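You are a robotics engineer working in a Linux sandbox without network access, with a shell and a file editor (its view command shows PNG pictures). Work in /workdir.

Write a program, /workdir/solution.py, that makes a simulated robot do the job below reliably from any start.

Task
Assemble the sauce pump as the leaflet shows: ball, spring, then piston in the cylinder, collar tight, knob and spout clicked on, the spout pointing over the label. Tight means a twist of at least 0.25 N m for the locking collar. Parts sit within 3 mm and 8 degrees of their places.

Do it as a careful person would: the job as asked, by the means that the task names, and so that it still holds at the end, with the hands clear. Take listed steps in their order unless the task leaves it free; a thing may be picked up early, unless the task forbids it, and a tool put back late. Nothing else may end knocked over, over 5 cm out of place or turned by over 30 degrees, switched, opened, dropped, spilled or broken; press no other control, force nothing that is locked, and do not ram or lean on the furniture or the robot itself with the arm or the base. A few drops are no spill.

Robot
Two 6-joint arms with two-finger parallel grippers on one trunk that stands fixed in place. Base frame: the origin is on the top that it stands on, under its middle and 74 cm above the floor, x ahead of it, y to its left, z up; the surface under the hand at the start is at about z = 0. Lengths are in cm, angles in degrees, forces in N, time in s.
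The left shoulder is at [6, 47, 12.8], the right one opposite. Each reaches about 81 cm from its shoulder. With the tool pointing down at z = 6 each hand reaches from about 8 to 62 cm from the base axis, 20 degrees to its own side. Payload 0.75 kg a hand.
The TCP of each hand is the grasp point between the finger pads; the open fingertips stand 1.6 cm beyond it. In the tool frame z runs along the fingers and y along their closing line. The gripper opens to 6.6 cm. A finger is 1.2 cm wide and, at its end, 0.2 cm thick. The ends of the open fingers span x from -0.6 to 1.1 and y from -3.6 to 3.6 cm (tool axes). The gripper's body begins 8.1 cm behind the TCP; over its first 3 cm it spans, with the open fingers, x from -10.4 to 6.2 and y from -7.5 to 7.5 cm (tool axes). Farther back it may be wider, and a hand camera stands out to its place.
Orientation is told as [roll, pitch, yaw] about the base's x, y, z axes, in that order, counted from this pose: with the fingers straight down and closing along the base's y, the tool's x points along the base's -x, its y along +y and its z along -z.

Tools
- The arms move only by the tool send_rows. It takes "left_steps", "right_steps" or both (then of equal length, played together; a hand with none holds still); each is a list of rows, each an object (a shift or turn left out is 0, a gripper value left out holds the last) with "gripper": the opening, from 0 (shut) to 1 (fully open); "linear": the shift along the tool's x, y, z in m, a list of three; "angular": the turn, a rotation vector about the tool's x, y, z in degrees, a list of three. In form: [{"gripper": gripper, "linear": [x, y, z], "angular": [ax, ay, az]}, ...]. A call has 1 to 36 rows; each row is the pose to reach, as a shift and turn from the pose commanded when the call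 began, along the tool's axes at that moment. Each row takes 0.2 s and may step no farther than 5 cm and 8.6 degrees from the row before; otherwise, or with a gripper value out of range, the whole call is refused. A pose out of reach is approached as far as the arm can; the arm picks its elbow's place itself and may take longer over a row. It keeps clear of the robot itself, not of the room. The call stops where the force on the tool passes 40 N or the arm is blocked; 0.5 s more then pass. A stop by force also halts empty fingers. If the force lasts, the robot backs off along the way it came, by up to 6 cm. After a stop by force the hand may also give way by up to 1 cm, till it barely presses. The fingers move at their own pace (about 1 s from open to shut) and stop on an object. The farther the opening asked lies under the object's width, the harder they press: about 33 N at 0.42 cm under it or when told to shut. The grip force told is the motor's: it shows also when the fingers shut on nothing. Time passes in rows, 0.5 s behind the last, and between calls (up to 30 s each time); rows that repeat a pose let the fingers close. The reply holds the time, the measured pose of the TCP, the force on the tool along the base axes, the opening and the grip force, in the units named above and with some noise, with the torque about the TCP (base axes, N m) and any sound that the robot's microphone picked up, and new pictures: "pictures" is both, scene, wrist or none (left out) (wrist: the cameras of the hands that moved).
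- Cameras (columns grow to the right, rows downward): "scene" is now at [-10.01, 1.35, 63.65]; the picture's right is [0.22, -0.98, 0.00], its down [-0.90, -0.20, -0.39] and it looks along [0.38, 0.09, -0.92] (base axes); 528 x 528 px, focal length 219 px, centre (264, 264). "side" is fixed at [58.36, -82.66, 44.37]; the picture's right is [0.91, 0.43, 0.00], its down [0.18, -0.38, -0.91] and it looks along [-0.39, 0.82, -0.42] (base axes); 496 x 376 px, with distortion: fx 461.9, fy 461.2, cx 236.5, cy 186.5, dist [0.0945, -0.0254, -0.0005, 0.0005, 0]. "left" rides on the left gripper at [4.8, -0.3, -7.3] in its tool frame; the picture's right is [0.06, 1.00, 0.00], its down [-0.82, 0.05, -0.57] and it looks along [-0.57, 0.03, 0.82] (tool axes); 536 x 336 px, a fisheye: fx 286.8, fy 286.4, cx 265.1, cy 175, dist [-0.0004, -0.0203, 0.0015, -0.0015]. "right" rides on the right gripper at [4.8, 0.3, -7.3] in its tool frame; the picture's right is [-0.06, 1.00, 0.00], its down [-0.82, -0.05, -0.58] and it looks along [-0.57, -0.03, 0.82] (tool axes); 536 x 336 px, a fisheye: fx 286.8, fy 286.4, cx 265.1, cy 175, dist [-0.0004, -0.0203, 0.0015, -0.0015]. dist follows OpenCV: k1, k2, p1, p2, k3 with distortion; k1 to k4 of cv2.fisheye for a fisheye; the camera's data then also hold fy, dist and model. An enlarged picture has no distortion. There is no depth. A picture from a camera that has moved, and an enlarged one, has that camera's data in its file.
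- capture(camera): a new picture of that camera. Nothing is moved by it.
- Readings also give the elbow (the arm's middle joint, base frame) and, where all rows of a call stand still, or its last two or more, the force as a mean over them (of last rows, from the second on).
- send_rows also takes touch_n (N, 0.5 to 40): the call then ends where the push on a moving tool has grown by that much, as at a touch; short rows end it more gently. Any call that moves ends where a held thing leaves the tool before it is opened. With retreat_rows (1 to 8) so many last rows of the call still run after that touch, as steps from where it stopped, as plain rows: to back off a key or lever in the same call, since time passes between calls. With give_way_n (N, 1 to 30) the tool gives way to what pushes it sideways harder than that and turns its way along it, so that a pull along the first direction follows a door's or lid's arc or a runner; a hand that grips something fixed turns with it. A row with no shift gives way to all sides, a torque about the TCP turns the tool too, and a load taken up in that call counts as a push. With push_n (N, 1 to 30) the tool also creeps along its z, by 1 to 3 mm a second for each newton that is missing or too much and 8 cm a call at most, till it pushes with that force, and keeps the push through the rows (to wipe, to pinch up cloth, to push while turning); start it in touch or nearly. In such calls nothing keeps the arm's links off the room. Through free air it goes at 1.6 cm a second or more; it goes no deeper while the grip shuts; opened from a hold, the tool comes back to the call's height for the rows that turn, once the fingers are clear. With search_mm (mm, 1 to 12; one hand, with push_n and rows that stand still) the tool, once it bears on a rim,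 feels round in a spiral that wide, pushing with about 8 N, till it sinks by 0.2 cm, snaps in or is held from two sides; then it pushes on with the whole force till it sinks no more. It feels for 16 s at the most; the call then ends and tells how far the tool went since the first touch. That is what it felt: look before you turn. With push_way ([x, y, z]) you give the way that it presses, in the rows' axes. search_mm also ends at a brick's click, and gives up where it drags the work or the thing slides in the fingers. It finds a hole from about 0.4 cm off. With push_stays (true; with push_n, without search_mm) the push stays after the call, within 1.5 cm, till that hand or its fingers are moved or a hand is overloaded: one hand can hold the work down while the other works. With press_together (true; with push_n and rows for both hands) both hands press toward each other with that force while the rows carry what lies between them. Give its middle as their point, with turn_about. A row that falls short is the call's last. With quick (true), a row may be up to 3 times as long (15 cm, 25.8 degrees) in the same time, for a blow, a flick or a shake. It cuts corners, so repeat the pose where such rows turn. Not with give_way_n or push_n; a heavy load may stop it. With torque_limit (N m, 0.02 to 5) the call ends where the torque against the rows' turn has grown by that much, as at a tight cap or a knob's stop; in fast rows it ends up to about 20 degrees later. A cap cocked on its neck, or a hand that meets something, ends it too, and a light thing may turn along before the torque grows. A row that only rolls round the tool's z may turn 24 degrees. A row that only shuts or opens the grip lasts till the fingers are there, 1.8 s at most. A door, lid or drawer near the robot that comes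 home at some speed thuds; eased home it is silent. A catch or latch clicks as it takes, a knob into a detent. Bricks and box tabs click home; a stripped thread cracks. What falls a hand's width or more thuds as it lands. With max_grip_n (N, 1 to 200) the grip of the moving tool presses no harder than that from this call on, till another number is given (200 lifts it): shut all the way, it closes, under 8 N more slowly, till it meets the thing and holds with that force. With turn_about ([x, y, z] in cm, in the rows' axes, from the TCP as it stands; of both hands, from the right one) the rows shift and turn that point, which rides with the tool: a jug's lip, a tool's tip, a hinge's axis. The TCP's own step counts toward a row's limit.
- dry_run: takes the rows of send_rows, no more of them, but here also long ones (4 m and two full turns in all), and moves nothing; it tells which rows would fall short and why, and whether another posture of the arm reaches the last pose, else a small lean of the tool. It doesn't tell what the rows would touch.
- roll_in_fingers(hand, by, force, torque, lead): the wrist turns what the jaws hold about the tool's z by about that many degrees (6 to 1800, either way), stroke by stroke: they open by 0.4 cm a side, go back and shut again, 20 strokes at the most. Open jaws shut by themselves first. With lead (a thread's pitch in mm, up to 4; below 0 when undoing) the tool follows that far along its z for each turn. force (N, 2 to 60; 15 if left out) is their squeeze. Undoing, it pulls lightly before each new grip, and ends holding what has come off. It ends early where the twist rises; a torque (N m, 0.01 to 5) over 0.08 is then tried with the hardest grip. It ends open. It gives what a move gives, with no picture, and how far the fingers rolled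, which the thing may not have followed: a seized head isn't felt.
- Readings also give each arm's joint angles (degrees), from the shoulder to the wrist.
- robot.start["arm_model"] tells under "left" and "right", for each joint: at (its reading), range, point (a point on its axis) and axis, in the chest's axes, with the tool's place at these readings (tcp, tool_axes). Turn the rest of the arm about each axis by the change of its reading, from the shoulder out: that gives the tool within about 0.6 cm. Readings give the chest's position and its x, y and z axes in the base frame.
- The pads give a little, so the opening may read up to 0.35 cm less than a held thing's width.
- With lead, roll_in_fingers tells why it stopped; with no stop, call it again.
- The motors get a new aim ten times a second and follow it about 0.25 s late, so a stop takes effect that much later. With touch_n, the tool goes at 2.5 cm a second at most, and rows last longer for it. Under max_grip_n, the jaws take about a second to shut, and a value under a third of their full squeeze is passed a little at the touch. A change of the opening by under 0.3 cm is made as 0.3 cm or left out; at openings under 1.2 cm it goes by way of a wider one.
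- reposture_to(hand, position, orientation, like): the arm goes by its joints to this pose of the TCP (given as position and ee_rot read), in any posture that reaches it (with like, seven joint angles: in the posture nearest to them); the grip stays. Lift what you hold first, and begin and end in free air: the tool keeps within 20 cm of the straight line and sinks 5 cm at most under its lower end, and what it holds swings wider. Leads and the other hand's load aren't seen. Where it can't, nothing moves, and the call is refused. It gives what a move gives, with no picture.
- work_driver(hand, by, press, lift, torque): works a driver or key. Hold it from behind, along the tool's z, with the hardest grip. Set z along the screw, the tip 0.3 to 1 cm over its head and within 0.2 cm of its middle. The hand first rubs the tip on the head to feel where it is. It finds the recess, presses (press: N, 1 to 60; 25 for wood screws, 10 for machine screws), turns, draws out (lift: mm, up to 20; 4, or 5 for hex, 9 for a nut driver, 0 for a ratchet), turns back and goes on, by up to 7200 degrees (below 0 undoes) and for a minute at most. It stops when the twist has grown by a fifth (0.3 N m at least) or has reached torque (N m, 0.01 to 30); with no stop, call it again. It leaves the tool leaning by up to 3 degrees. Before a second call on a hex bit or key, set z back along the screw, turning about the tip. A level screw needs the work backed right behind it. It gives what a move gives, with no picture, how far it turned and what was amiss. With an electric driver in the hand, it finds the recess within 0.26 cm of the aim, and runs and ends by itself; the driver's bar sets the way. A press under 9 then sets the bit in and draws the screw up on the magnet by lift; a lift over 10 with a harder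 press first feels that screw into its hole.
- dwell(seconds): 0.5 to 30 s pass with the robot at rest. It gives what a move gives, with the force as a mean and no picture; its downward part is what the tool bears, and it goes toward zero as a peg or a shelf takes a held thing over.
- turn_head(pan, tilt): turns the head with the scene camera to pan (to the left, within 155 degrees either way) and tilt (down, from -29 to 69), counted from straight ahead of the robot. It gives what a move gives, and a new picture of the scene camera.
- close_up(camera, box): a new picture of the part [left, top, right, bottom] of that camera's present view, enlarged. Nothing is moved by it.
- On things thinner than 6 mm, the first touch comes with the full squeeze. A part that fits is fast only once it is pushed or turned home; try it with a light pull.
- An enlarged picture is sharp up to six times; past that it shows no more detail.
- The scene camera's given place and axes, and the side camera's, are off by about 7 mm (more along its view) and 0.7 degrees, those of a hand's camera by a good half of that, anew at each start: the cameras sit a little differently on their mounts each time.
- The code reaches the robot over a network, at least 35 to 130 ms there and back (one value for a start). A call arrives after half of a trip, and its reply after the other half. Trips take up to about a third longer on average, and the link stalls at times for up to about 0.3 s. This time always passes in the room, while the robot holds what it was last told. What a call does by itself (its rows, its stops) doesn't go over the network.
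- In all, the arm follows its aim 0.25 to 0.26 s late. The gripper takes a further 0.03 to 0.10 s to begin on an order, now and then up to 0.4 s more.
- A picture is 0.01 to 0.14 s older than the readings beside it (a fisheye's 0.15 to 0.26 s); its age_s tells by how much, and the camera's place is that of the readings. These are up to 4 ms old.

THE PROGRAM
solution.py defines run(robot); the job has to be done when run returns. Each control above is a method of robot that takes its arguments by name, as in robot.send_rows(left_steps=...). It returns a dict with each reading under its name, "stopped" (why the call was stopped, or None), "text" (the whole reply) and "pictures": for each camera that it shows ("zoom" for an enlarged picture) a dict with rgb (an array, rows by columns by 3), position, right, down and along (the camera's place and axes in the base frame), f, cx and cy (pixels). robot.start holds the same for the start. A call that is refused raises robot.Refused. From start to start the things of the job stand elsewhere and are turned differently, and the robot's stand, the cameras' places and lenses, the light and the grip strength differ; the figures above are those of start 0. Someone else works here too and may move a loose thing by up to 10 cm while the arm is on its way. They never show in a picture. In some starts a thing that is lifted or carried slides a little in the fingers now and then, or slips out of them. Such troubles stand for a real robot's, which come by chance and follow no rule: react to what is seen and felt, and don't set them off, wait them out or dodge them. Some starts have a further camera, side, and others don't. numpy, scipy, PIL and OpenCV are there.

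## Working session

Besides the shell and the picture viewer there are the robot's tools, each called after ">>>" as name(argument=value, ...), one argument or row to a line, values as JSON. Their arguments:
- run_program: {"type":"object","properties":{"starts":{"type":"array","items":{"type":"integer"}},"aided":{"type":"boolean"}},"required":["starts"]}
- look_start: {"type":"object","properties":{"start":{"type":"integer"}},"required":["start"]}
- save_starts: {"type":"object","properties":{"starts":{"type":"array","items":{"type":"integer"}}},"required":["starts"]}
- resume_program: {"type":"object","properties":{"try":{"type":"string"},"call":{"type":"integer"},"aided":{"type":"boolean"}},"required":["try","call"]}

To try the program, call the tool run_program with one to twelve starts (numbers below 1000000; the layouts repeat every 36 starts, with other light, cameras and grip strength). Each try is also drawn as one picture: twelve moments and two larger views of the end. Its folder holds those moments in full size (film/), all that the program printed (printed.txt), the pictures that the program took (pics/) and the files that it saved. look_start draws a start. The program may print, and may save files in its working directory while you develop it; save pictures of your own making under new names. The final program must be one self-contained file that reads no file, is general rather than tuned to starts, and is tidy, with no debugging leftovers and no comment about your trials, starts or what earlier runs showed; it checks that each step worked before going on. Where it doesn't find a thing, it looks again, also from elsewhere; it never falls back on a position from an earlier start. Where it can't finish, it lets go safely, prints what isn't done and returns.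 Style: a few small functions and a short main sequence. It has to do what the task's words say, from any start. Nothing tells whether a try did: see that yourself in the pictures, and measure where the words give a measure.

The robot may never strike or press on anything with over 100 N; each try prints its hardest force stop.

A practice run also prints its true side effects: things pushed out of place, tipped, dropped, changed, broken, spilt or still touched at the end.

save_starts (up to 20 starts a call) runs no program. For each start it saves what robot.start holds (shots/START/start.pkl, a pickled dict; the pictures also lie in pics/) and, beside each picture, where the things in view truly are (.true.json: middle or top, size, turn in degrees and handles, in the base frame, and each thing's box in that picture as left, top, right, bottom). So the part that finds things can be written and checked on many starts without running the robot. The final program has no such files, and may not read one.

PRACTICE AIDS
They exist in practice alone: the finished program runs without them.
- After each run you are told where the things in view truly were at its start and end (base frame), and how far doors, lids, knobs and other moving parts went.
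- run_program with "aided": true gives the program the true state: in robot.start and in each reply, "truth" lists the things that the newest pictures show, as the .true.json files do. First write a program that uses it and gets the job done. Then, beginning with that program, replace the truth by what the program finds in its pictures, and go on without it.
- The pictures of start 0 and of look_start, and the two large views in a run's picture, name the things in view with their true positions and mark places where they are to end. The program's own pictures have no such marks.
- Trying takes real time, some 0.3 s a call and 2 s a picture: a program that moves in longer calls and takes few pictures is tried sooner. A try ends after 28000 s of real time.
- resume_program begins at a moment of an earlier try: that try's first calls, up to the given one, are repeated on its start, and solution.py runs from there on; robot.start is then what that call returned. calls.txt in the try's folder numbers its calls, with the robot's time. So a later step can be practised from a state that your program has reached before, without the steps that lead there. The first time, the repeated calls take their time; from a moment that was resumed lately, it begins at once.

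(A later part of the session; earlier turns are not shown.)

View /workdir/v.png

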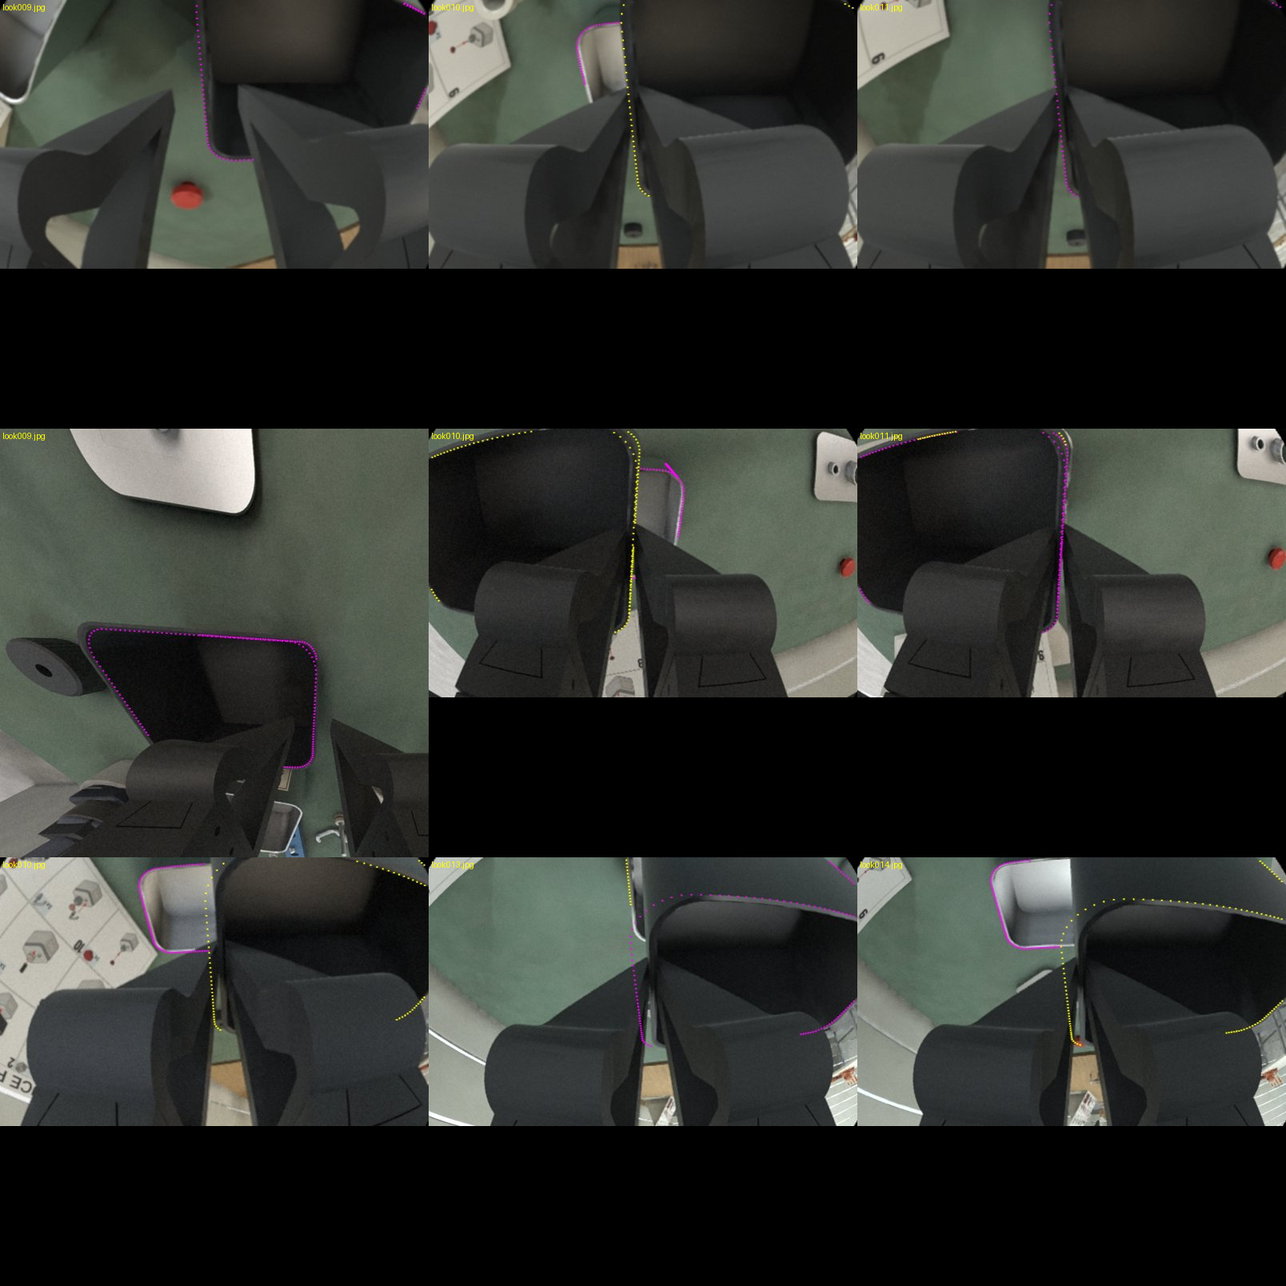

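```bash
cd /workdir; ls; wc -l src/*.py; cat src/00_head.py src/10_shapes.py
```

```text
__pycache__
alltruth.txt
bl.py
dev.py
ed.py
exp
fake.py
feas.py
g1.py
g10.py
g11.py
g2.py
g3.py
g4.py
g5.py
g6.py
g7.py
g8.py
g9.py
geo0.pkl
geofit.py
kinfit.pkl
lg.py
lib0.py
mk.sh
mont.py
mos.py
mounts.pkl
p1.py
p2.py
p3.py
p4.py
p5.py
p6.py
pics
plotlay.py
raw.py
relook.py
rs.sh
runs
sc.py
shots
solution.py
src
src_v1
src_v2
start0
sum.py
t1.py
tf.py
tr.py
v.png
v0.png
v1.png
v2.png
   90 src/00_head.py
  177 src/10_shapes.py
   50 src/15_models.py
  248 src/20_fit.py
  244 src/30_arm.py
  128 src/35_find.py
  197 src/40_look.py
  103 src/45_survey.py
  212 src/50_plan.py
  368 src/60_steps.py
 1817 total
"""Assemble the sauce pump: jar, lid, cylinder, ball, spring, piston, collar, knob, spout.

Every part has an edge model that is fitted to the pictures of the head and hand cameras.  The fit tells
where the part is, where the hand truly is and how the part sits in the fingers.  Lengths are in cm.
"""
import itertools

import cv2
import numpy as np
from scipy.linalg import block_diag
from scipy.spatial import ConvexHull, cKDTree
from scipy.spatial.transform import Rotation

# ---------------------------------------------------------------- frames

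UP = np.array([0.0, 0.0, 1.0])
AXES = np.vstack([np.eye(3), -np.eye(3)])
TOOL_DOWN = np.diag([-1.0, 1.0, -1.0])


def unit(v):
    v = np.asarray(v, float)
    return v / (np.linalg.norm(v, axis=-1, keepdims=True) + 1e-12)


def turn(x=0.0, y=0.0, z=0.0):
    """Rotation matrix of a rotation vector in degrees."""
    return Rotation.from_rotvec([x, y, z], degrees=True).as_matrix()


def turn_of(R):
    return Rotation.from_matrix(R).as_rotvec(degrees=True)


def about(axis, degrees):
    """Poses turned about one of the three axes, one for each angle."""
    a, (i, j) = np.radians(degrees), ((axis + 1) % 3, (axis + 2) % 3)
    T = np.tile(np.eye(4), (*np.shape(a), 1, 1))
    T[..., i, i], T[..., i, j], T[..., j, i], T[..., j, j] = np.cos(a), -np.sin(a), np.sin(a), np.cos(a)
    return T


def frame(p=(0, 0, 0), R=None):
    T = np.eye(4)
    T[:3, 3] = p
    if R is not None:
        T[:3, :3] = R
    return T


def inv(T):
    return frame(-T[:3, :3].T @ T[:3, 3], T[:3, :3].T)


def apply(T, P):
    return np.asarray(P, float) @ T[:3, :3].T + T[:3, 3]


def nudged(T, d):
    """T shifted by d[:3] and turned about its own origin by d[3:] (base axes, degrees)."""
    return frame(T[:3, 3] + d[:3], turn(*d[3:]) @ T[:3, :3])


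def offset(A, B):
    """The nudge that takes A to B."""
    return np.r_[B[:3, 3] - A[:3, 3], turn_of(B[:3, :3] @ A[:3, :3].T)]


def between(A, B, shift, degrees):
    """Poses from A on to B, in steps no longer than these."""
    d = offset(A, B)
    count = int(max(np.linalg.norm(d[:3]) / shift, np.linalg.norm(d[3:]) / degrees)) + 1
    return np.array([nudged(A, d * (k + 1) / count) for k in range(count)])


def raised(T, dz):
    return frame(dz * UP) @ T


def yaw_of(T):
    return np.degrees(np.arctan2(T[1, 0], T[0, 0]))


def angle(a, b):
    return np.degrees(np.arccos(np.clip(unit(a) @ unit(b), -1, 1)))


def wrap(a, period=360):
    return (a + period / 2) % period - period / 2


# ---------------------------------------------------------------- shapes


class Lathe:
    """An (r, z) profile swept round a vertical axis, or round a rectangle of half sides `core`.

    `rims` are the profile's points that show as edges; `plain` tells whether its colour can be relied on.
    """
    CELL = 0.02

    def __init__(self, profile, at=(0, 0), core=(0, 0), rims=None, plain=True):
        self.profile, self.at, self.core = np.array(profile, float), np.r_[at, 0.0], np.r_[core, 0.0]
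        self.plain = plain
        self.rims = [i for i in (range(len(profile)) if rims is None else rims) if profile[i][0] > 0]
        self.low = self.profile.min(0) - 0.1
        cells = np.rint((self.profile - self.low) / self.CELL).astype(np.int32)
        grid = cv2.fillPoly(np.zeros(cells.max(0)[::-1] + 5, np.uint8), [cells], 1)
        if self.profile[:, 0].min() == 0:
            grid[:, :5] = grid[:, 6:7]
        self.grid = cv2.erode(grid, np.ones((3, 3), np.uint8)).astype(bool)
        half = self.core + np.array([1, 1, 0]) * self.profile[:, 0].max()
        self.box = self.at + np.array([-half + self.profile[:, 1].min() * UP, half + self.profile[:, 1].max() * UP])

    def ring(self, r, z, count):
        """Points evenly spread round the shape at one profile point, with their outward directions."""
        a = np.radians(np.concatenate([np.linspace(q, q + 90, 31) for q in range(0, 360, 90)] + [[360]]))
        corner = np.repeat([[1, 1, 0], [-1, 1, 0], [-1, -1, 0], [1, -1, 0], [1, 1, 0]], 31, 0)[:len(a)]
        P = self.at + corner * self.core + np.c_[r * np.cos(a), r * np.sin(a), np.full(len(a), z)]
        run = np.r_[0, np.cumsum(np.linalg.norm(np.diff(P, axis=0), axis=1) + 1e-9)]
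        s = (np.arange(count) + 0.5) * run[-1] / count
        a = np.interp(s, run, a)
        return np.column_stack([np.interp(s, run, c) for c in P.T]), np.c_[np.cos(a), np.sin(a), 0 * a]

    def edges(self, eye, step):
        """Points and directions of the rims, and of the walls' outlines as seen from `eye`."""
        for r, z in self.profile[self.rims]:
            P, out = self.ring(r, z, max(12, int((2 * np.pi * r + 4 * self.core.sum()) / step)))
            yield P, np.cross(UP, out)
        for (r, z), (r2, z2) in zip(self.profile, self.profile[1:]):
            if z2 - z < 0.35 or min(r, r2) == 0:
                continue
            P, out = self.ring(r, z, 360)
            facing = np.sum((out * (z2 - z) - UP * (r2 - r)) * (eye - P), 1) > 0
            share = (np.arange(n := max(2, int((z2 - z) / step))) + 0.5)[:, None] / n
            for i in np.flatnonzero(facing != np.roll(facing, 1)):
                along = out[i] * (r2 - r) + UP * (z2 - z)
                yield P[i] + share * along, np.tile(unit(along), (n, 1))

    def skin(self):
        """Points on the surface that span the shape."""
        return np.vstack([self.ring(r, z, 12 + int(4 * r + 3 * self.core.sum()))[0] for r, z in self.profile if r > 0])

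    def inside(self):
        """Points that lie well within the shape's outline from any side."""
        heights = np.linspace(*self.box[:, 2], 7)[1:-1] if len(self.rims) > 1 else self.profile[self.rims, 1]
        radii = [max(self.profile[self.profile[:, 1] >= z - 0.01, 0].max() - 1, 0) for z in heights]
        return np.vstack([self.ring(r, z, self.plain * 30 // len(heights))[0] for r, z in zip(radii, heights)])

    def radius(self, P):
        return np.linalg.norm(np.maximum(np.abs(P[:, :2] - self.at[:2]) - self.core[:2], 0), axis=1)

    def holds(self, P):
        i = np.clip(np.rint((np.c_[self.radius(P), P[:, 2]] - self.low) / self.CELL), 0, np.array(self.grid.shape[::-1]) - 1)
        return self.grid[i[:, 1].astype(int), i[:, 0].astype(int)]

    def gap(self, P):
        beside, beyond = self.radius(P) - self.profile[:, 0].max(), np.maximum(self.box[0, 2] - P[:, 2], P[:, 2] - self.box[1, 2])
        return np.where((beside > 0) & (beyond > 0), np.hypot(beside, beyond), np.maximum(beside, beyond))


class Tube:
    """A round tube along a path."""

    def __init__(self, path, radius):
        path = np.array(path, float)
        self.run = np.r_[0, np.cumsum(np.linalg.norm(np.diff(path, axis=0), axis=1))]
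        self.path, self.radius = path, radius
        self.box = np.array([path.min(0) - radius, path.max(0) + radius])
        self.tree = cKDTree(self.points(0.05))

    def points(self, step):
        return np.column_stack([np.interp(np.arange(step / 2, self.run[-1], step), self.run, c) for c in self.path.T])

    def edges(self, eye, step):
        P = self.points(step)
        along = unit(np.gradient(P, axis=0))
        side = np.cross(along, unit(eye - P))
        keep = np.linalg.norm(side, axis=1) > 0.4
        for sign in (1, -1):
            yield (P + sign * self.radius * unit(side))[keep], along[keep]
        k, a = np.linalg.norm(side, axis=1).argmin(), np.linspace(-1, 1, 15)[:, None]
        bend = np.cross(np.gradient(along, axis=0)[k], unit(eye - P[k]))
        if not keep[k] and np.linalg.norm(bend) > 0.2 * step:
            out = np.cos(a) * np.cross(unit(bend), unit(eye - P[k])) + np.sin(a) * unit(bend)
            yield P[k] + self.radius * out, np.cross(unit(eye - P[k]), out)

    def skin(self):
        return (self.points(0.4)[:, None] + self.radius * AXES).reshape(-1, 3)

    def inside(self):
        return self.points(0.25)

    def holds(self, P):
        return np.isfinite(self.tree.query(P, distance_upper_bound=0.9 * self.radius)[0])

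    def gap(self, P):
        return self.tree.query(P, distance_upper_bound=6)[0] - self.radius


class Ball:
    """A ball that stands on the origin."""

    def __init__(self, radius):
        self.radius, self.box = radius, radius * np.array([[-1, -1, 0], [1, 1, 2]])

    def edges(self, eye, step):
        way = eye - self.radius * UP
        lean, first = self.radius / np.linalg.norm(way), unit(np.cross(way, [1, 0.01, 0]))
        a = np.arange(0, 2 * np.pi, step / self.radius / 2)[:, None]
        out = np.cos(a) * first + np.sin(a) * np.cross(unit(way), first)
        yield self.radius * (UP + lean * unit(way) + np.sqrt(1 - lean ** 2) * out), np.cross(unit(way), out)

    def skin(self):
        return self.radius * (UP + AXES)

    def inside(self):
        return self.radius * (UP + 0.4 * AXES)

    def holds(self, P):
        return self.gap(P) < -0.04

    def gap(self, P):
        return np.linalg.norm(P - self.radius * UP, axis=1) - self.radius


class Block:
    """The convex hull of some corners, with the edges `lines` (pairs of corners) to fit."""

    def __init__(self, corners, lines=()):
        self.corners, self.lines = np.array(corners, float), lines
        self.planes = np.unique(ConvexHull(self.corners).equations.round(5), axis=0)
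        self.box = np.array([self.corners.min(0), self.corners.max(0)])

    def edges(self, eye, step):
        for i, j in self.lines:
            along = self.corners[j] - self.corners[i]
            share = (np.arange(n := max(3, int(np.linalg.norm(along) / step))) + 0.5)[:, None] / n
            yield self.corners[i] + share * along, np.tile(unit(along), (n, 1))

    def skin(self):
        return self.corners

    def inside(self):
        return np.vstack([self.corners + share * (self.corners.mean(0) - self.corners) for share in (0.15, 0.5)])

    def holds(self, P):
        return self.gap(P) < -0.02

    def gap(self, P):
        return (P @ self.planes[:, :3].T + self.planes[:, 3]).max(1)


def hides(solid, P, eye, step=0.08):
    """Which of the points P the solid hides from `eye` (all in the solid's frame)."""
    way = unit(eye - P) + 1e-9
    a, b = (solid.box[0] - P) / way, (solid.box[1] - P) / way
    near = np.maximum(np.minimum(a, b).max(1), 0.05)
    far = np.minimum(np.maximum(a, b).min(1), np.linalg.norm(eye - P, axis=1))
    step = max(step, np.ptp(solid.box, axis=0).min() / 100)
    counts = np.maximum(np.ceil((far - near) / step), 0).astype(int)
    ray = np.repeat(np.arange(len(P)), counts)
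    depth = near[ray] + step * (np.arange(len(ray)) - np.repeat(np.cumsum(counts) - counts, counts))
    hidden = np.zeros(len(P), bool)
    hidden[ray[solid.holds(P[ray] + depth[:, None] * way[ray])]] = True
    return hidden
```

```bash
cd /workdir; cat src/15_models.py src/20_fit.py
```

```text
# ---------------------------------------------------------------- the parts (origin at the foot, label toward -y)


def bent(corners, cut):
    """A path through the corners, with each bend rounded off."""
    c, t = np.array(corners, float), np.linspace(0, 1, 9)[:, None]
    bends = [b + cut * ((1 - t) ** 2 * unit(a - b) + t ** 2 * unit(d - b)) for a, b, d in zip(c, c[1:], c[2:])]
    return np.vstack([c[:1], *bends, c[-1:]])


def box(xs, ys, zs, lines=()):
    return Block(list(itertools.product(xs, ys, zs)), lines)


def fingers(opening):
    """The fingers and their carriages, in the tool's frame."""
    c = np.array([[0.7, 0, 1.6], [0.7, 0.16, 1.6], [-0.3, 0, 1.6], [-0.3, 0.16, 1.6], [1.49, 2.01, -2.5], [-2.5, 0.6, -4.5],
                  [2.6, 0.3, -2.7], [2.0, 2.2, -2.7], [-2.5, 2.2, -4.5], [2.6, 0.6, -5.0], [2.6, 2.6, -5.0]]) + [0, opening / 2, 0]
    return [solid for side in (1, -1) for solid in (Block(c * [1, side, 1], [(1, 4), (0, 2), (2, 5)]),
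                                                    box((-3, 2.2), side * (opening / 2 + np.array([0.4, 3.8])), (-8, -3.4)))]


PALM = Block([(x, y, z) for x, wide in ((-10.6, 3.6), (-3.2, 7.7), (3.2, 7.7), (6.4, 2)) for y in (-wide, wide) for z in (-8, -16)])
CORE = (3.35, 5.15)
NECK, PORT, DIMPLE = (0, 1.8), (0, -3.6), (0.5, 0, 2)
MODELS = {
    "stand": [Lathe([(0, 0), (2.05, 0), (2.05, 8.5), (1.9, 8.5), (1.75, 8.33), (1.75, 1.5), (0, 1.5)], core=CORE, rims=[2])],
    "jar": [Lathe([(0, 0), (1.4, 0), (1.65, 0.43), (1.65, 8.6), (1.5, 8.6), (1.35, 8.45), (1.35, 0.3), (0, 0.3)], core=CORE, rims=[2, 3])],
    "lid": [Lathe([(0, 0), (1.1, 0), (1.3, 0.6), (1.85, 0.6), (1.85, 0.88), (0, 0.88)], core=CORE, rims=[4]),
            Lathe([(1.56, 0.88), (1.87, 0.88), (1.87, 3.0), (1.8, 3.1), (1.66, 3.1), (1.56, 3.0)], at=NECK, rims=[1, 5], plain=False),
            Lathe([(0.59, 0.88), (0.99, 0.88), (0.99, 1.9), (0.69, 1.9), (0.59, 1.8)], at=PORT, rims=[1, 4], plain=False)],
    "cylinder": [Lathe([(0, 0), (1.25, 0), (1.42, 0.15), (1.42, 9.62), (1.8, 9.62), (1.8, 10.8), (1.26, 10.8), (1.11, 10.64), (1.11, 1), (0, 1)],
                       rims=[2, 4, 5, 6, 7])],
    "piston": [Lathe([(0, 0), (0.9, 0), (1.05, 0.2), (1.05, 0.78), (1.05, 1.06), (1.05, 1.75), (0, 1.8)], rims=[2, 3, 4, 5]),
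               Lathe([(0, 1.7), (0.49, 1.8), (0.49, 7.64), (0.38, 7.8), (0, 7.8)], rims=[2, 3], plain=False)],
    "spring": [Lathe([(0.82, 0.15), (0.99, 0.15), (0.99, 4.65), (0.82, 4.65)], rims=[1, 2, 3])],
    "collar": [Lathe([(2.0, 0), (2.5, 0), (2.5, 2.58), (2.31, 2.8), (0.56, 2.8), (0.56, 2.4), (2.0, 2.4)], rims=[1, 2, 3, 4])],
    "knob": [Lathe([(0, 0), (1.0, 0), (1.0, 1.3), (2.0, 1.3), (2.0, 2.3), (1.6, 2.7), (0, 2.7)], rims=[1, 3, 4, 5])],
    "ball": [Ball(0.8)],
    "spout": [Lathe([(0, 0), (0.43, 0), (0.55, 0.14), (0.55, 1.2), (0.94, 1.2), (0.94, 2.76), (0.8, 2.9), (0.56, 2.9), (0, 2.9)], rims=[2, 4, 5, 7]),
              Tube(bent([(0, 0, 2.9), (0, 0, 5.9), (0, -5.98, 5.9), (0, -6.16, 4.27)], 1.4), 0.54)],
    "label": [box((-3, 3), (-7.25, -7.2), (2.85, 6.85), [(0, 1), (1, 5), (5, 4), (4, 0)])],
    "leaflet": [Block([(x, y, z) for x in (-21, 21) for y, z in ((-9.65, 0.2), (4.4, 26.4), (9.65, 0))], [(0, 1), (1, 4), (4, 3), (3, 0)])],
    "screws": [box((x - 0.6, x + 0.6), (-0.6, 0.6), (0.6, 1)) for x in (-11.2, 20.1)],
    "rack": [box((16, 17.2), (-4.6, -3.8), (0, 6.6)), box((16, 17.2), (-3.8, -2.5), (0, 2.2)), box((-12.4, 21.3), (-1.1, 1.1), (0, 0.6)),
             box((-9.95, 18.85), (-2.5, 2.5), (0, 2.2), [(1, 3), (3, 7), (7, 5), (5, 1), (0, 2), (2, 6), (6, 4), (4, 0)])]
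    + [Lathe([(r, 2.2), (r + 0.02, 2.2), (r + 0.02, 2.18)], at=(x, 0), rims=[0], plain=False) for x, r in ((-5.5, 1.46), (5.6, 1.09), (11.05, 1.11), (16.6, 0.6))],
}


# ---------------------------------------------------------------- fitting models to pictures


class Body:
    """Solids at a pose.  `spread` is the covariance of a nudge of it; None holds it fixed to its parent."""

    def __init__(self, name, solids, T, spread=None, parent=None, step=0.25):
        self.name, self.solids, self.local, self.parent = name, solids, T, parent
        self.spread, self.step = spread, step
        self.match, self.seen, self.score = 0.0, 0, 0.0

    @property
    def T(self):
        return self.local if self.parent is None else self.parent.T @ self.local

    @T.setter
    def T(self, T):
        self.local = T if self.parent is None else inv(self.parent.T) @ T

    @property
    def p(self):
        return self.T[:3, 3]

    def chain(self):
        return ([] if self.spread is None else [self]) + ([] if self.parent is None else self.parent.chain())

    @property
    def middle(self):
        own = np.vstack([solid.box for solid in self.solids])
        return apply(self.T, (own.min(0) + own.max(0)) / 2)

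    def corners(self):
        return apply(self.T, [c for solid in self.solids for c in itertools.product(*solid.box.T)])

    def hull(self):
        """Some points all over the body, in its own frame."""
        return np.vstack([solid.skin() for solid in self.solids])

    def gap(self, P):
        local = apply(inv(self.T), P)
        return np.min([solid.gap(local) for solid in self.solids], 0)

    def outline(self, eye, others=(), step=None):
        """Points and directions (base frame) of the edges that can be seen from `eye`."""
        T = self.T
        found = [e for solid in self.solids for e in solid.edges(apply(inv(T), eye), step or self.step)]
        P, along = apply(T, np.vstack([e[0] for e in found])), np.vstack([e[1] for e in found]) @ T[:3, :3].T
        keep = in_sight(P, eye, dict.fromkeys([self, *others]))
        return P[keep], along[keep]


def in_sight(P, eye, bodies):
    """The indices of the points that none of the bodies hides from `eye`."""
    keep = np.arange(len(P))
    for body in bodies:
        back = inv(body.T)
        for solid in body.solids:
            keep = keep[~hides(solid, apply(back, P[keep]), apply(back, eye))]
    return keep


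def spread(shift, tilt, R=None):
    """Covariance of a nudge from its standard deviations along and about the axes R."""
    axes = np.kron(np.eye(2), np.eye(3) if R is None else R)
    return axes @ np.diag(np.r_[np.broadcast_to(shift, 3), np.broadcast_to(tilt, 3)] ** 2 + 1e-8) @ axes.T


class View:
    """A picture.  Its camera rides on the body `mount`, at the pose `local`."""

    def __init__(self, picture, mount, local):
        self.picture, self.mount, self.local = picture, mount, local
        self.rgb = picture["rgb"]
        smooth = cv2.GaussianBlur(self.rgb.astype(np.float32), (0, 0), 0.8)
        self.smooth = 2.5 * smooth - 1.5 * smooth.mean(2, keepdims=True)
        self.size = np.array(self.rgb.shape[1::-1])

    @property
    def T(self):
        return self.mount.T @ self.local

    @property
    def eye(self):
        return self.T[:3, 3]

    def project(self, P):
        pic, Q = self.picture, apply(inv(self.T), P)
        xy = Q[..., :2] / np.maximum(Q[..., 2:], 1e-3)
        if pic.get("model") == "fisheye":
            r = np.linalg.norm(xy, axis=-1, keepdims=True) + 1e-9
            t = np.arctan(r)
            xy = xy * t * (1 + sum(k * t ** (2 * i + 2) for i, k in enumerate(pic["dist"]))) / r
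        return xy * [pic["f"], pic.get("fy", pic["f"])] + [pic["cx"] - 0.5, pic["cy"] - 0.5]

    def within(self, uv, margin=3):
        return np.all((uv > margin) & (uv < self.size - 1 - margin), -1)

    def colours(self, uv):
        flat = uv.reshape(len(uv), -1, 2).astype(np.float32)
        return cv2.remap(self.smooth, flat, None, cv2.INTER_LINEAR, borderMode=cv2.BORDER_REPLICATE).reshape(*uv.shape[:-1], 3)

    def trace(self, body, others=(), step=None):
        """The body's visible edge points, their pixels and their normals in the picture."""
        P, along = body.outline(self.eye, others, step)
        uv = self.project(P)
        way = unit(self.project(P + 0.01 * along) - uv)
        keep = self.within(uv)
        return P[keep], uv[keep], (way[:, ::-1] * [1, -1])[keep]

    def edges_near(self, uv, normal, reach, count=4):
        """Offsets along the normals (pixels) and strengths (0 to 1) of the strongest edges near each point."""
        steps = np.arange(-max(reach, 12) - 2, max(reach, 12) + 3.0)
        side = normal[:, ::-1] * [1, -1]
        grid = uv[:, None, None] + steps[:, None, None] * normal[:, None, None] + np.arange(-3, 4, 1.5)[:, None] * side[:, None, None]
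        colour = self.colours(grid).mean(2)
        slope = np.linalg.norm(colour[:, 2:] - colour[:, :-2], axis=2) / (colour[:, 1:-1].mean(2) + 60) * 100
        before, mid, after = slope[:, :-2], slope[:, 1:-1], slope[:, 2:]
        floor = max(4 * np.percentile(slope, 30), 3.5)
        strength = np.where((mid >= before) & (mid > after) & (np.abs(steps[2:-2]) <= reach), mid ** 2 / (mid ** 2 + floor ** 2), 0)
        green = colour @ [-0.5, 1, -0.5]
        strength *= 0.75 + 0.25 * np.minimum(np.abs(green[:, 4:] - green[:, :-4]) / (0.4 * np.ptp(green, axis=1, keepdims=True) + 4), 1)
        place = steps[2:-2] + np.clip(0.5 * (before - after) / np.minimum(before - 2 * mid + after, -1e-6), -1, 1)
        best = np.argsort(-strength, 1)[:, :count]
        return np.take_along_axis(place, best, 1), np.take_along_axis(strength, best, 1)


def free_nodes(views, bodies):
    return list(dict.fromkeys(node for b in [v.mount for v in views] + list(bodies) for node in b.chain()[::-1]))


def nudge_all(free, d):
    for k, node in reversed(list(enumerate(free))):
        node.T = nudged(node.T, d[6 * k:6 * k + 6])


def motion(view, body, others, free, step=None):
    """The body's edge pixels and normals, the pixels per cm, and how these pixels move with a nudge of the
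    free bodies and with a slight distortion of the model."""
    P, uv, normal = view.trace(body, others, step)
    slope = np.column_stack([np.sum((view.project(P + 0.01 * e) - uv) * normal, 1) for e in np.eye(3)]) / 0.01
    J = np.zeros((len(P), 6 * len(free)))
    for sign, chain in ((1, body.chain()), (-1, view.mount.chain())):
        for node in chain:
            k = 6 * free.index(node)
            J[:, k:k + 6] += sign * np.c_[slope, np.radians(np.cross(P - node.p, slope))]
    corners = body.corners()
    out = 2 * (P - corners.mean(0)) / np.ptp(corners, axis=0)
    return uv, normal, np.linalg.norm(slope, axis=1, keepdims=True), J, (slope[:, :, None] * out[:, None]).reshape(-1, 9)


def linearise(views, bodies, others, free, reach):
    """For all edge points: how they move with the free bodies and with distortions, and where edges lie near them (cm)."""
    found = []
    for view, (owner, body) in itertools.product(views, enumerate(bodies)):
        uv, normal, scale, J, warp = motion(view, body, [*bodies, *others], free)
        if len(uv) > 3:
            place, strength = view.edges_near(uv, normal, int(np.clip(reach * np.median(scale), 3, 40)), 5)
            warp = np.kron(np.eye(len(bodies))[owner], warp)
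            found.append((J / scale, warp / scale, place / scale, strength, np.hypot(0.45 / scale[:, 0], 0.015), np.full(len(uv), owner)))
    return [np.concatenate(column) for column in zip(*found)]


def fit(views, bodies, others=(), reach=0.6):
    """Moves the bodies, and the mounts of the cameras, till the models' edges lie on those in the pictures.

    Sets each body's `match` (the share of its visible edges that was found) and `seen` (their number), and
    returns the covariance of the free bodies' nudges.
    """
    free = free_nodes(views, bodies)
    prior = block_diag(*[np.linalg.inv(node.spread) for node in free])
    moved, rng = np.zeros(len(prior)), np.random.default_rng(0)
    cover = np.linalg.inv(prior)
    for body in bodies:
        body.match, body.seen = 0.0, 0
    for width, starts, haze in ((reach, 48, 0.3), (0.3, 96, 0.13), (0.25, 96, 0.13), (0.12, 1, 0.15)):
        terms = linearise(views, bodies, others, free, width)
        if not terms:
            break
        J, warp, place, strength, noise, owner = terms
        if starts == 1:
            J, moved = np.hstack([J, warp]), np.r_[moved, np.zeros(warp.shape[1])]
            prior = block_diag(prior, np.eye(warp.shape[1]) / 0.025 ** 2)
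        wide = np.linalg.inv(prior + J.T @ J / len(J) * len(prior) / (0.5 * width) ** 2)
        d = rng.standard_normal((starts, len(prior))) @ np.linalg.cholesky(wide).T
        d[0] = 0
        for blur in width * haze * np.array([1, 0.7, 0.45, 0.25, 0.1, 0, 0]):
            sigma = np.hypot(noise, blur)
            miss = place - (d @ J.T)[:, :, None]
            like = strength * np.exp(-0.5 * (miss / (1.5 * sigma[:, None])) ** 2)
            weight = like / (like.sum(2, keepdims=True) + 0.15) / (8 * sigma[:, None] ** 2)
            H = (J.T * weight.sum(2)[:, None]) @ J + prior
            d += np.linalg.solve(H, ((weight * miss).sum(2) @ J - (d + moved) @ prior)[..., None])[..., 0]
        best = np.argmax(like.max(2).sum(1) / 4 - 0.5 * np.sum((d + moved) @ prior * (d + moved), 1))
        nudge_all(free, d[best])
        moved, cover = moved + d[best], np.linalg.inv(H[best])
        for k, body in enumerate(bodies):
            body.seen = int(np.sum(owner == k))
            body.match = float(like[best].max(1)[owner == k].sum() / max(body.seen, 1))
    return cover


def edge_maps(view, shrink):
    """How strong an edge lies at each pixel of the shrunk picture, for eight directions of its normal."""
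    small = cv2.resize(view.smooth, None, fx=1 / shrink, fy=1 / shrink, interpolation=cv2.INTER_AREA)
    level = (small.mean(2, keepdims=True) + 60) / 25
    gx, gy = cv2.Sobel(small, -1, 1, 0) / level, cv2.Sobel(small, -1, 0, 1) / level
    xx, xy, yy = (cv2.GaussianBlur(np.sum(a * b, 2), (0, 0), 0.7) for a, b in ((gx, gx), (gx, gy), (gy, gy)))
    floor = max(16 * np.percentile(xx + yy, 30), 25)
    maps = []
    for a in np.arange(8) * np.pi / 4:
        across = np.maximum((xx - yy) * np.cos(a) + 2 * xy * np.sin(a) - 0.4 * (xx + yy), 0)
        maps.append((across / (across + floor)).astype(np.float32))
    return maps


def shift_scores(maps, shrink, uv, normal, radius):
    """Mean edge strength under the points, for every shift of them by up to `radius` shrunk pixels."""
    bins = np.rint(np.arctan2(normal[:, 1], normal[:, 0]) * 8 / np.pi).astype(int) % 8
    cells = np.rint((uv + 0.5) / shrink - 0.5).astype(int)
    total, (rows, columns) = np.zeros((2 * radius + 1,) * 2, np.float32), maps[0].shape
    for b, (u, v) in zip(bins.tolist(), cells.tolist()):
        left, top, right, bottom = max(u - radius, 0), max(v - radius, 0), min(u + radius + 1, columns), min(v + radius + 1, rows)
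        if left < right and top < bottom:
            total[top - v + radius:bottom - v + radius, left - u + radius:right - u + radius] += maps[b][top:bottom, left:right]
    return total / max(len(uv), 1)


def slide(view, bodies, others=()):
    """Brings the bodies roughly onto their edges, by the likeliest nudge that shifts and rolls them in the picture."""
    free = free_nodes([view], bodies)
    uv, normal, scale, J, _ = (np.vstack(c) for c in zip(*[motion(view, b, [*bodies, *others], free) for b in bodies]))
    if len(uv) < 12:
        return
    arms, cover = uv - uv.mean(0), block_diag(*[node.spread for node in free])
    plain = np.c_[normal, np.radians(arms[:, 0] * normal[:, 1] - arms[:, 1] * normal[:, 0])]
    A = np.linalg.solve(plain.T @ plain + 0.1 * np.eye(3), plain.T @ J)
    doubt = A @ cover @ A.T + 0.01 * np.eye(3)
    shrink = max(1, int(round(0.1 * np.median(scale) + 0.02 * arms.std(0).max())))
    maps, cells = edge_maps(view, shrink), int(3 * np.sqrt(doubt.diagonal()[:2].max()) / shrink) + 1
    v, u = (np.indices((2 * cells + 1,) * 2) - cells) * shrink
    count, best = int(min(np.sqrt(doubt[2, 2]), 8)), (-1, None)
    for roll in 2.5 * np.arange(-count, count + 1):
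        R, moves = turn(z=roll)[:2, :2], np.stack([u, v, roll + 0 * u], -1).reshape(-1, 3)
        scores = shift_scores(maps, shrink, arms @ R.T + uv.mean(0), normal @ R.T, cells).ravel()
        scores -= 0.006 * np.sum(moves @ np.linalg.inv(doubt) * moves, 1)
        best = max(best, (scores.max(), moves[scores.argmax()]), key=lambda pair: pair[0])
    nudge_all(free, cover @ A.T @ np.linalg.solve(doubt, best[1]))
```

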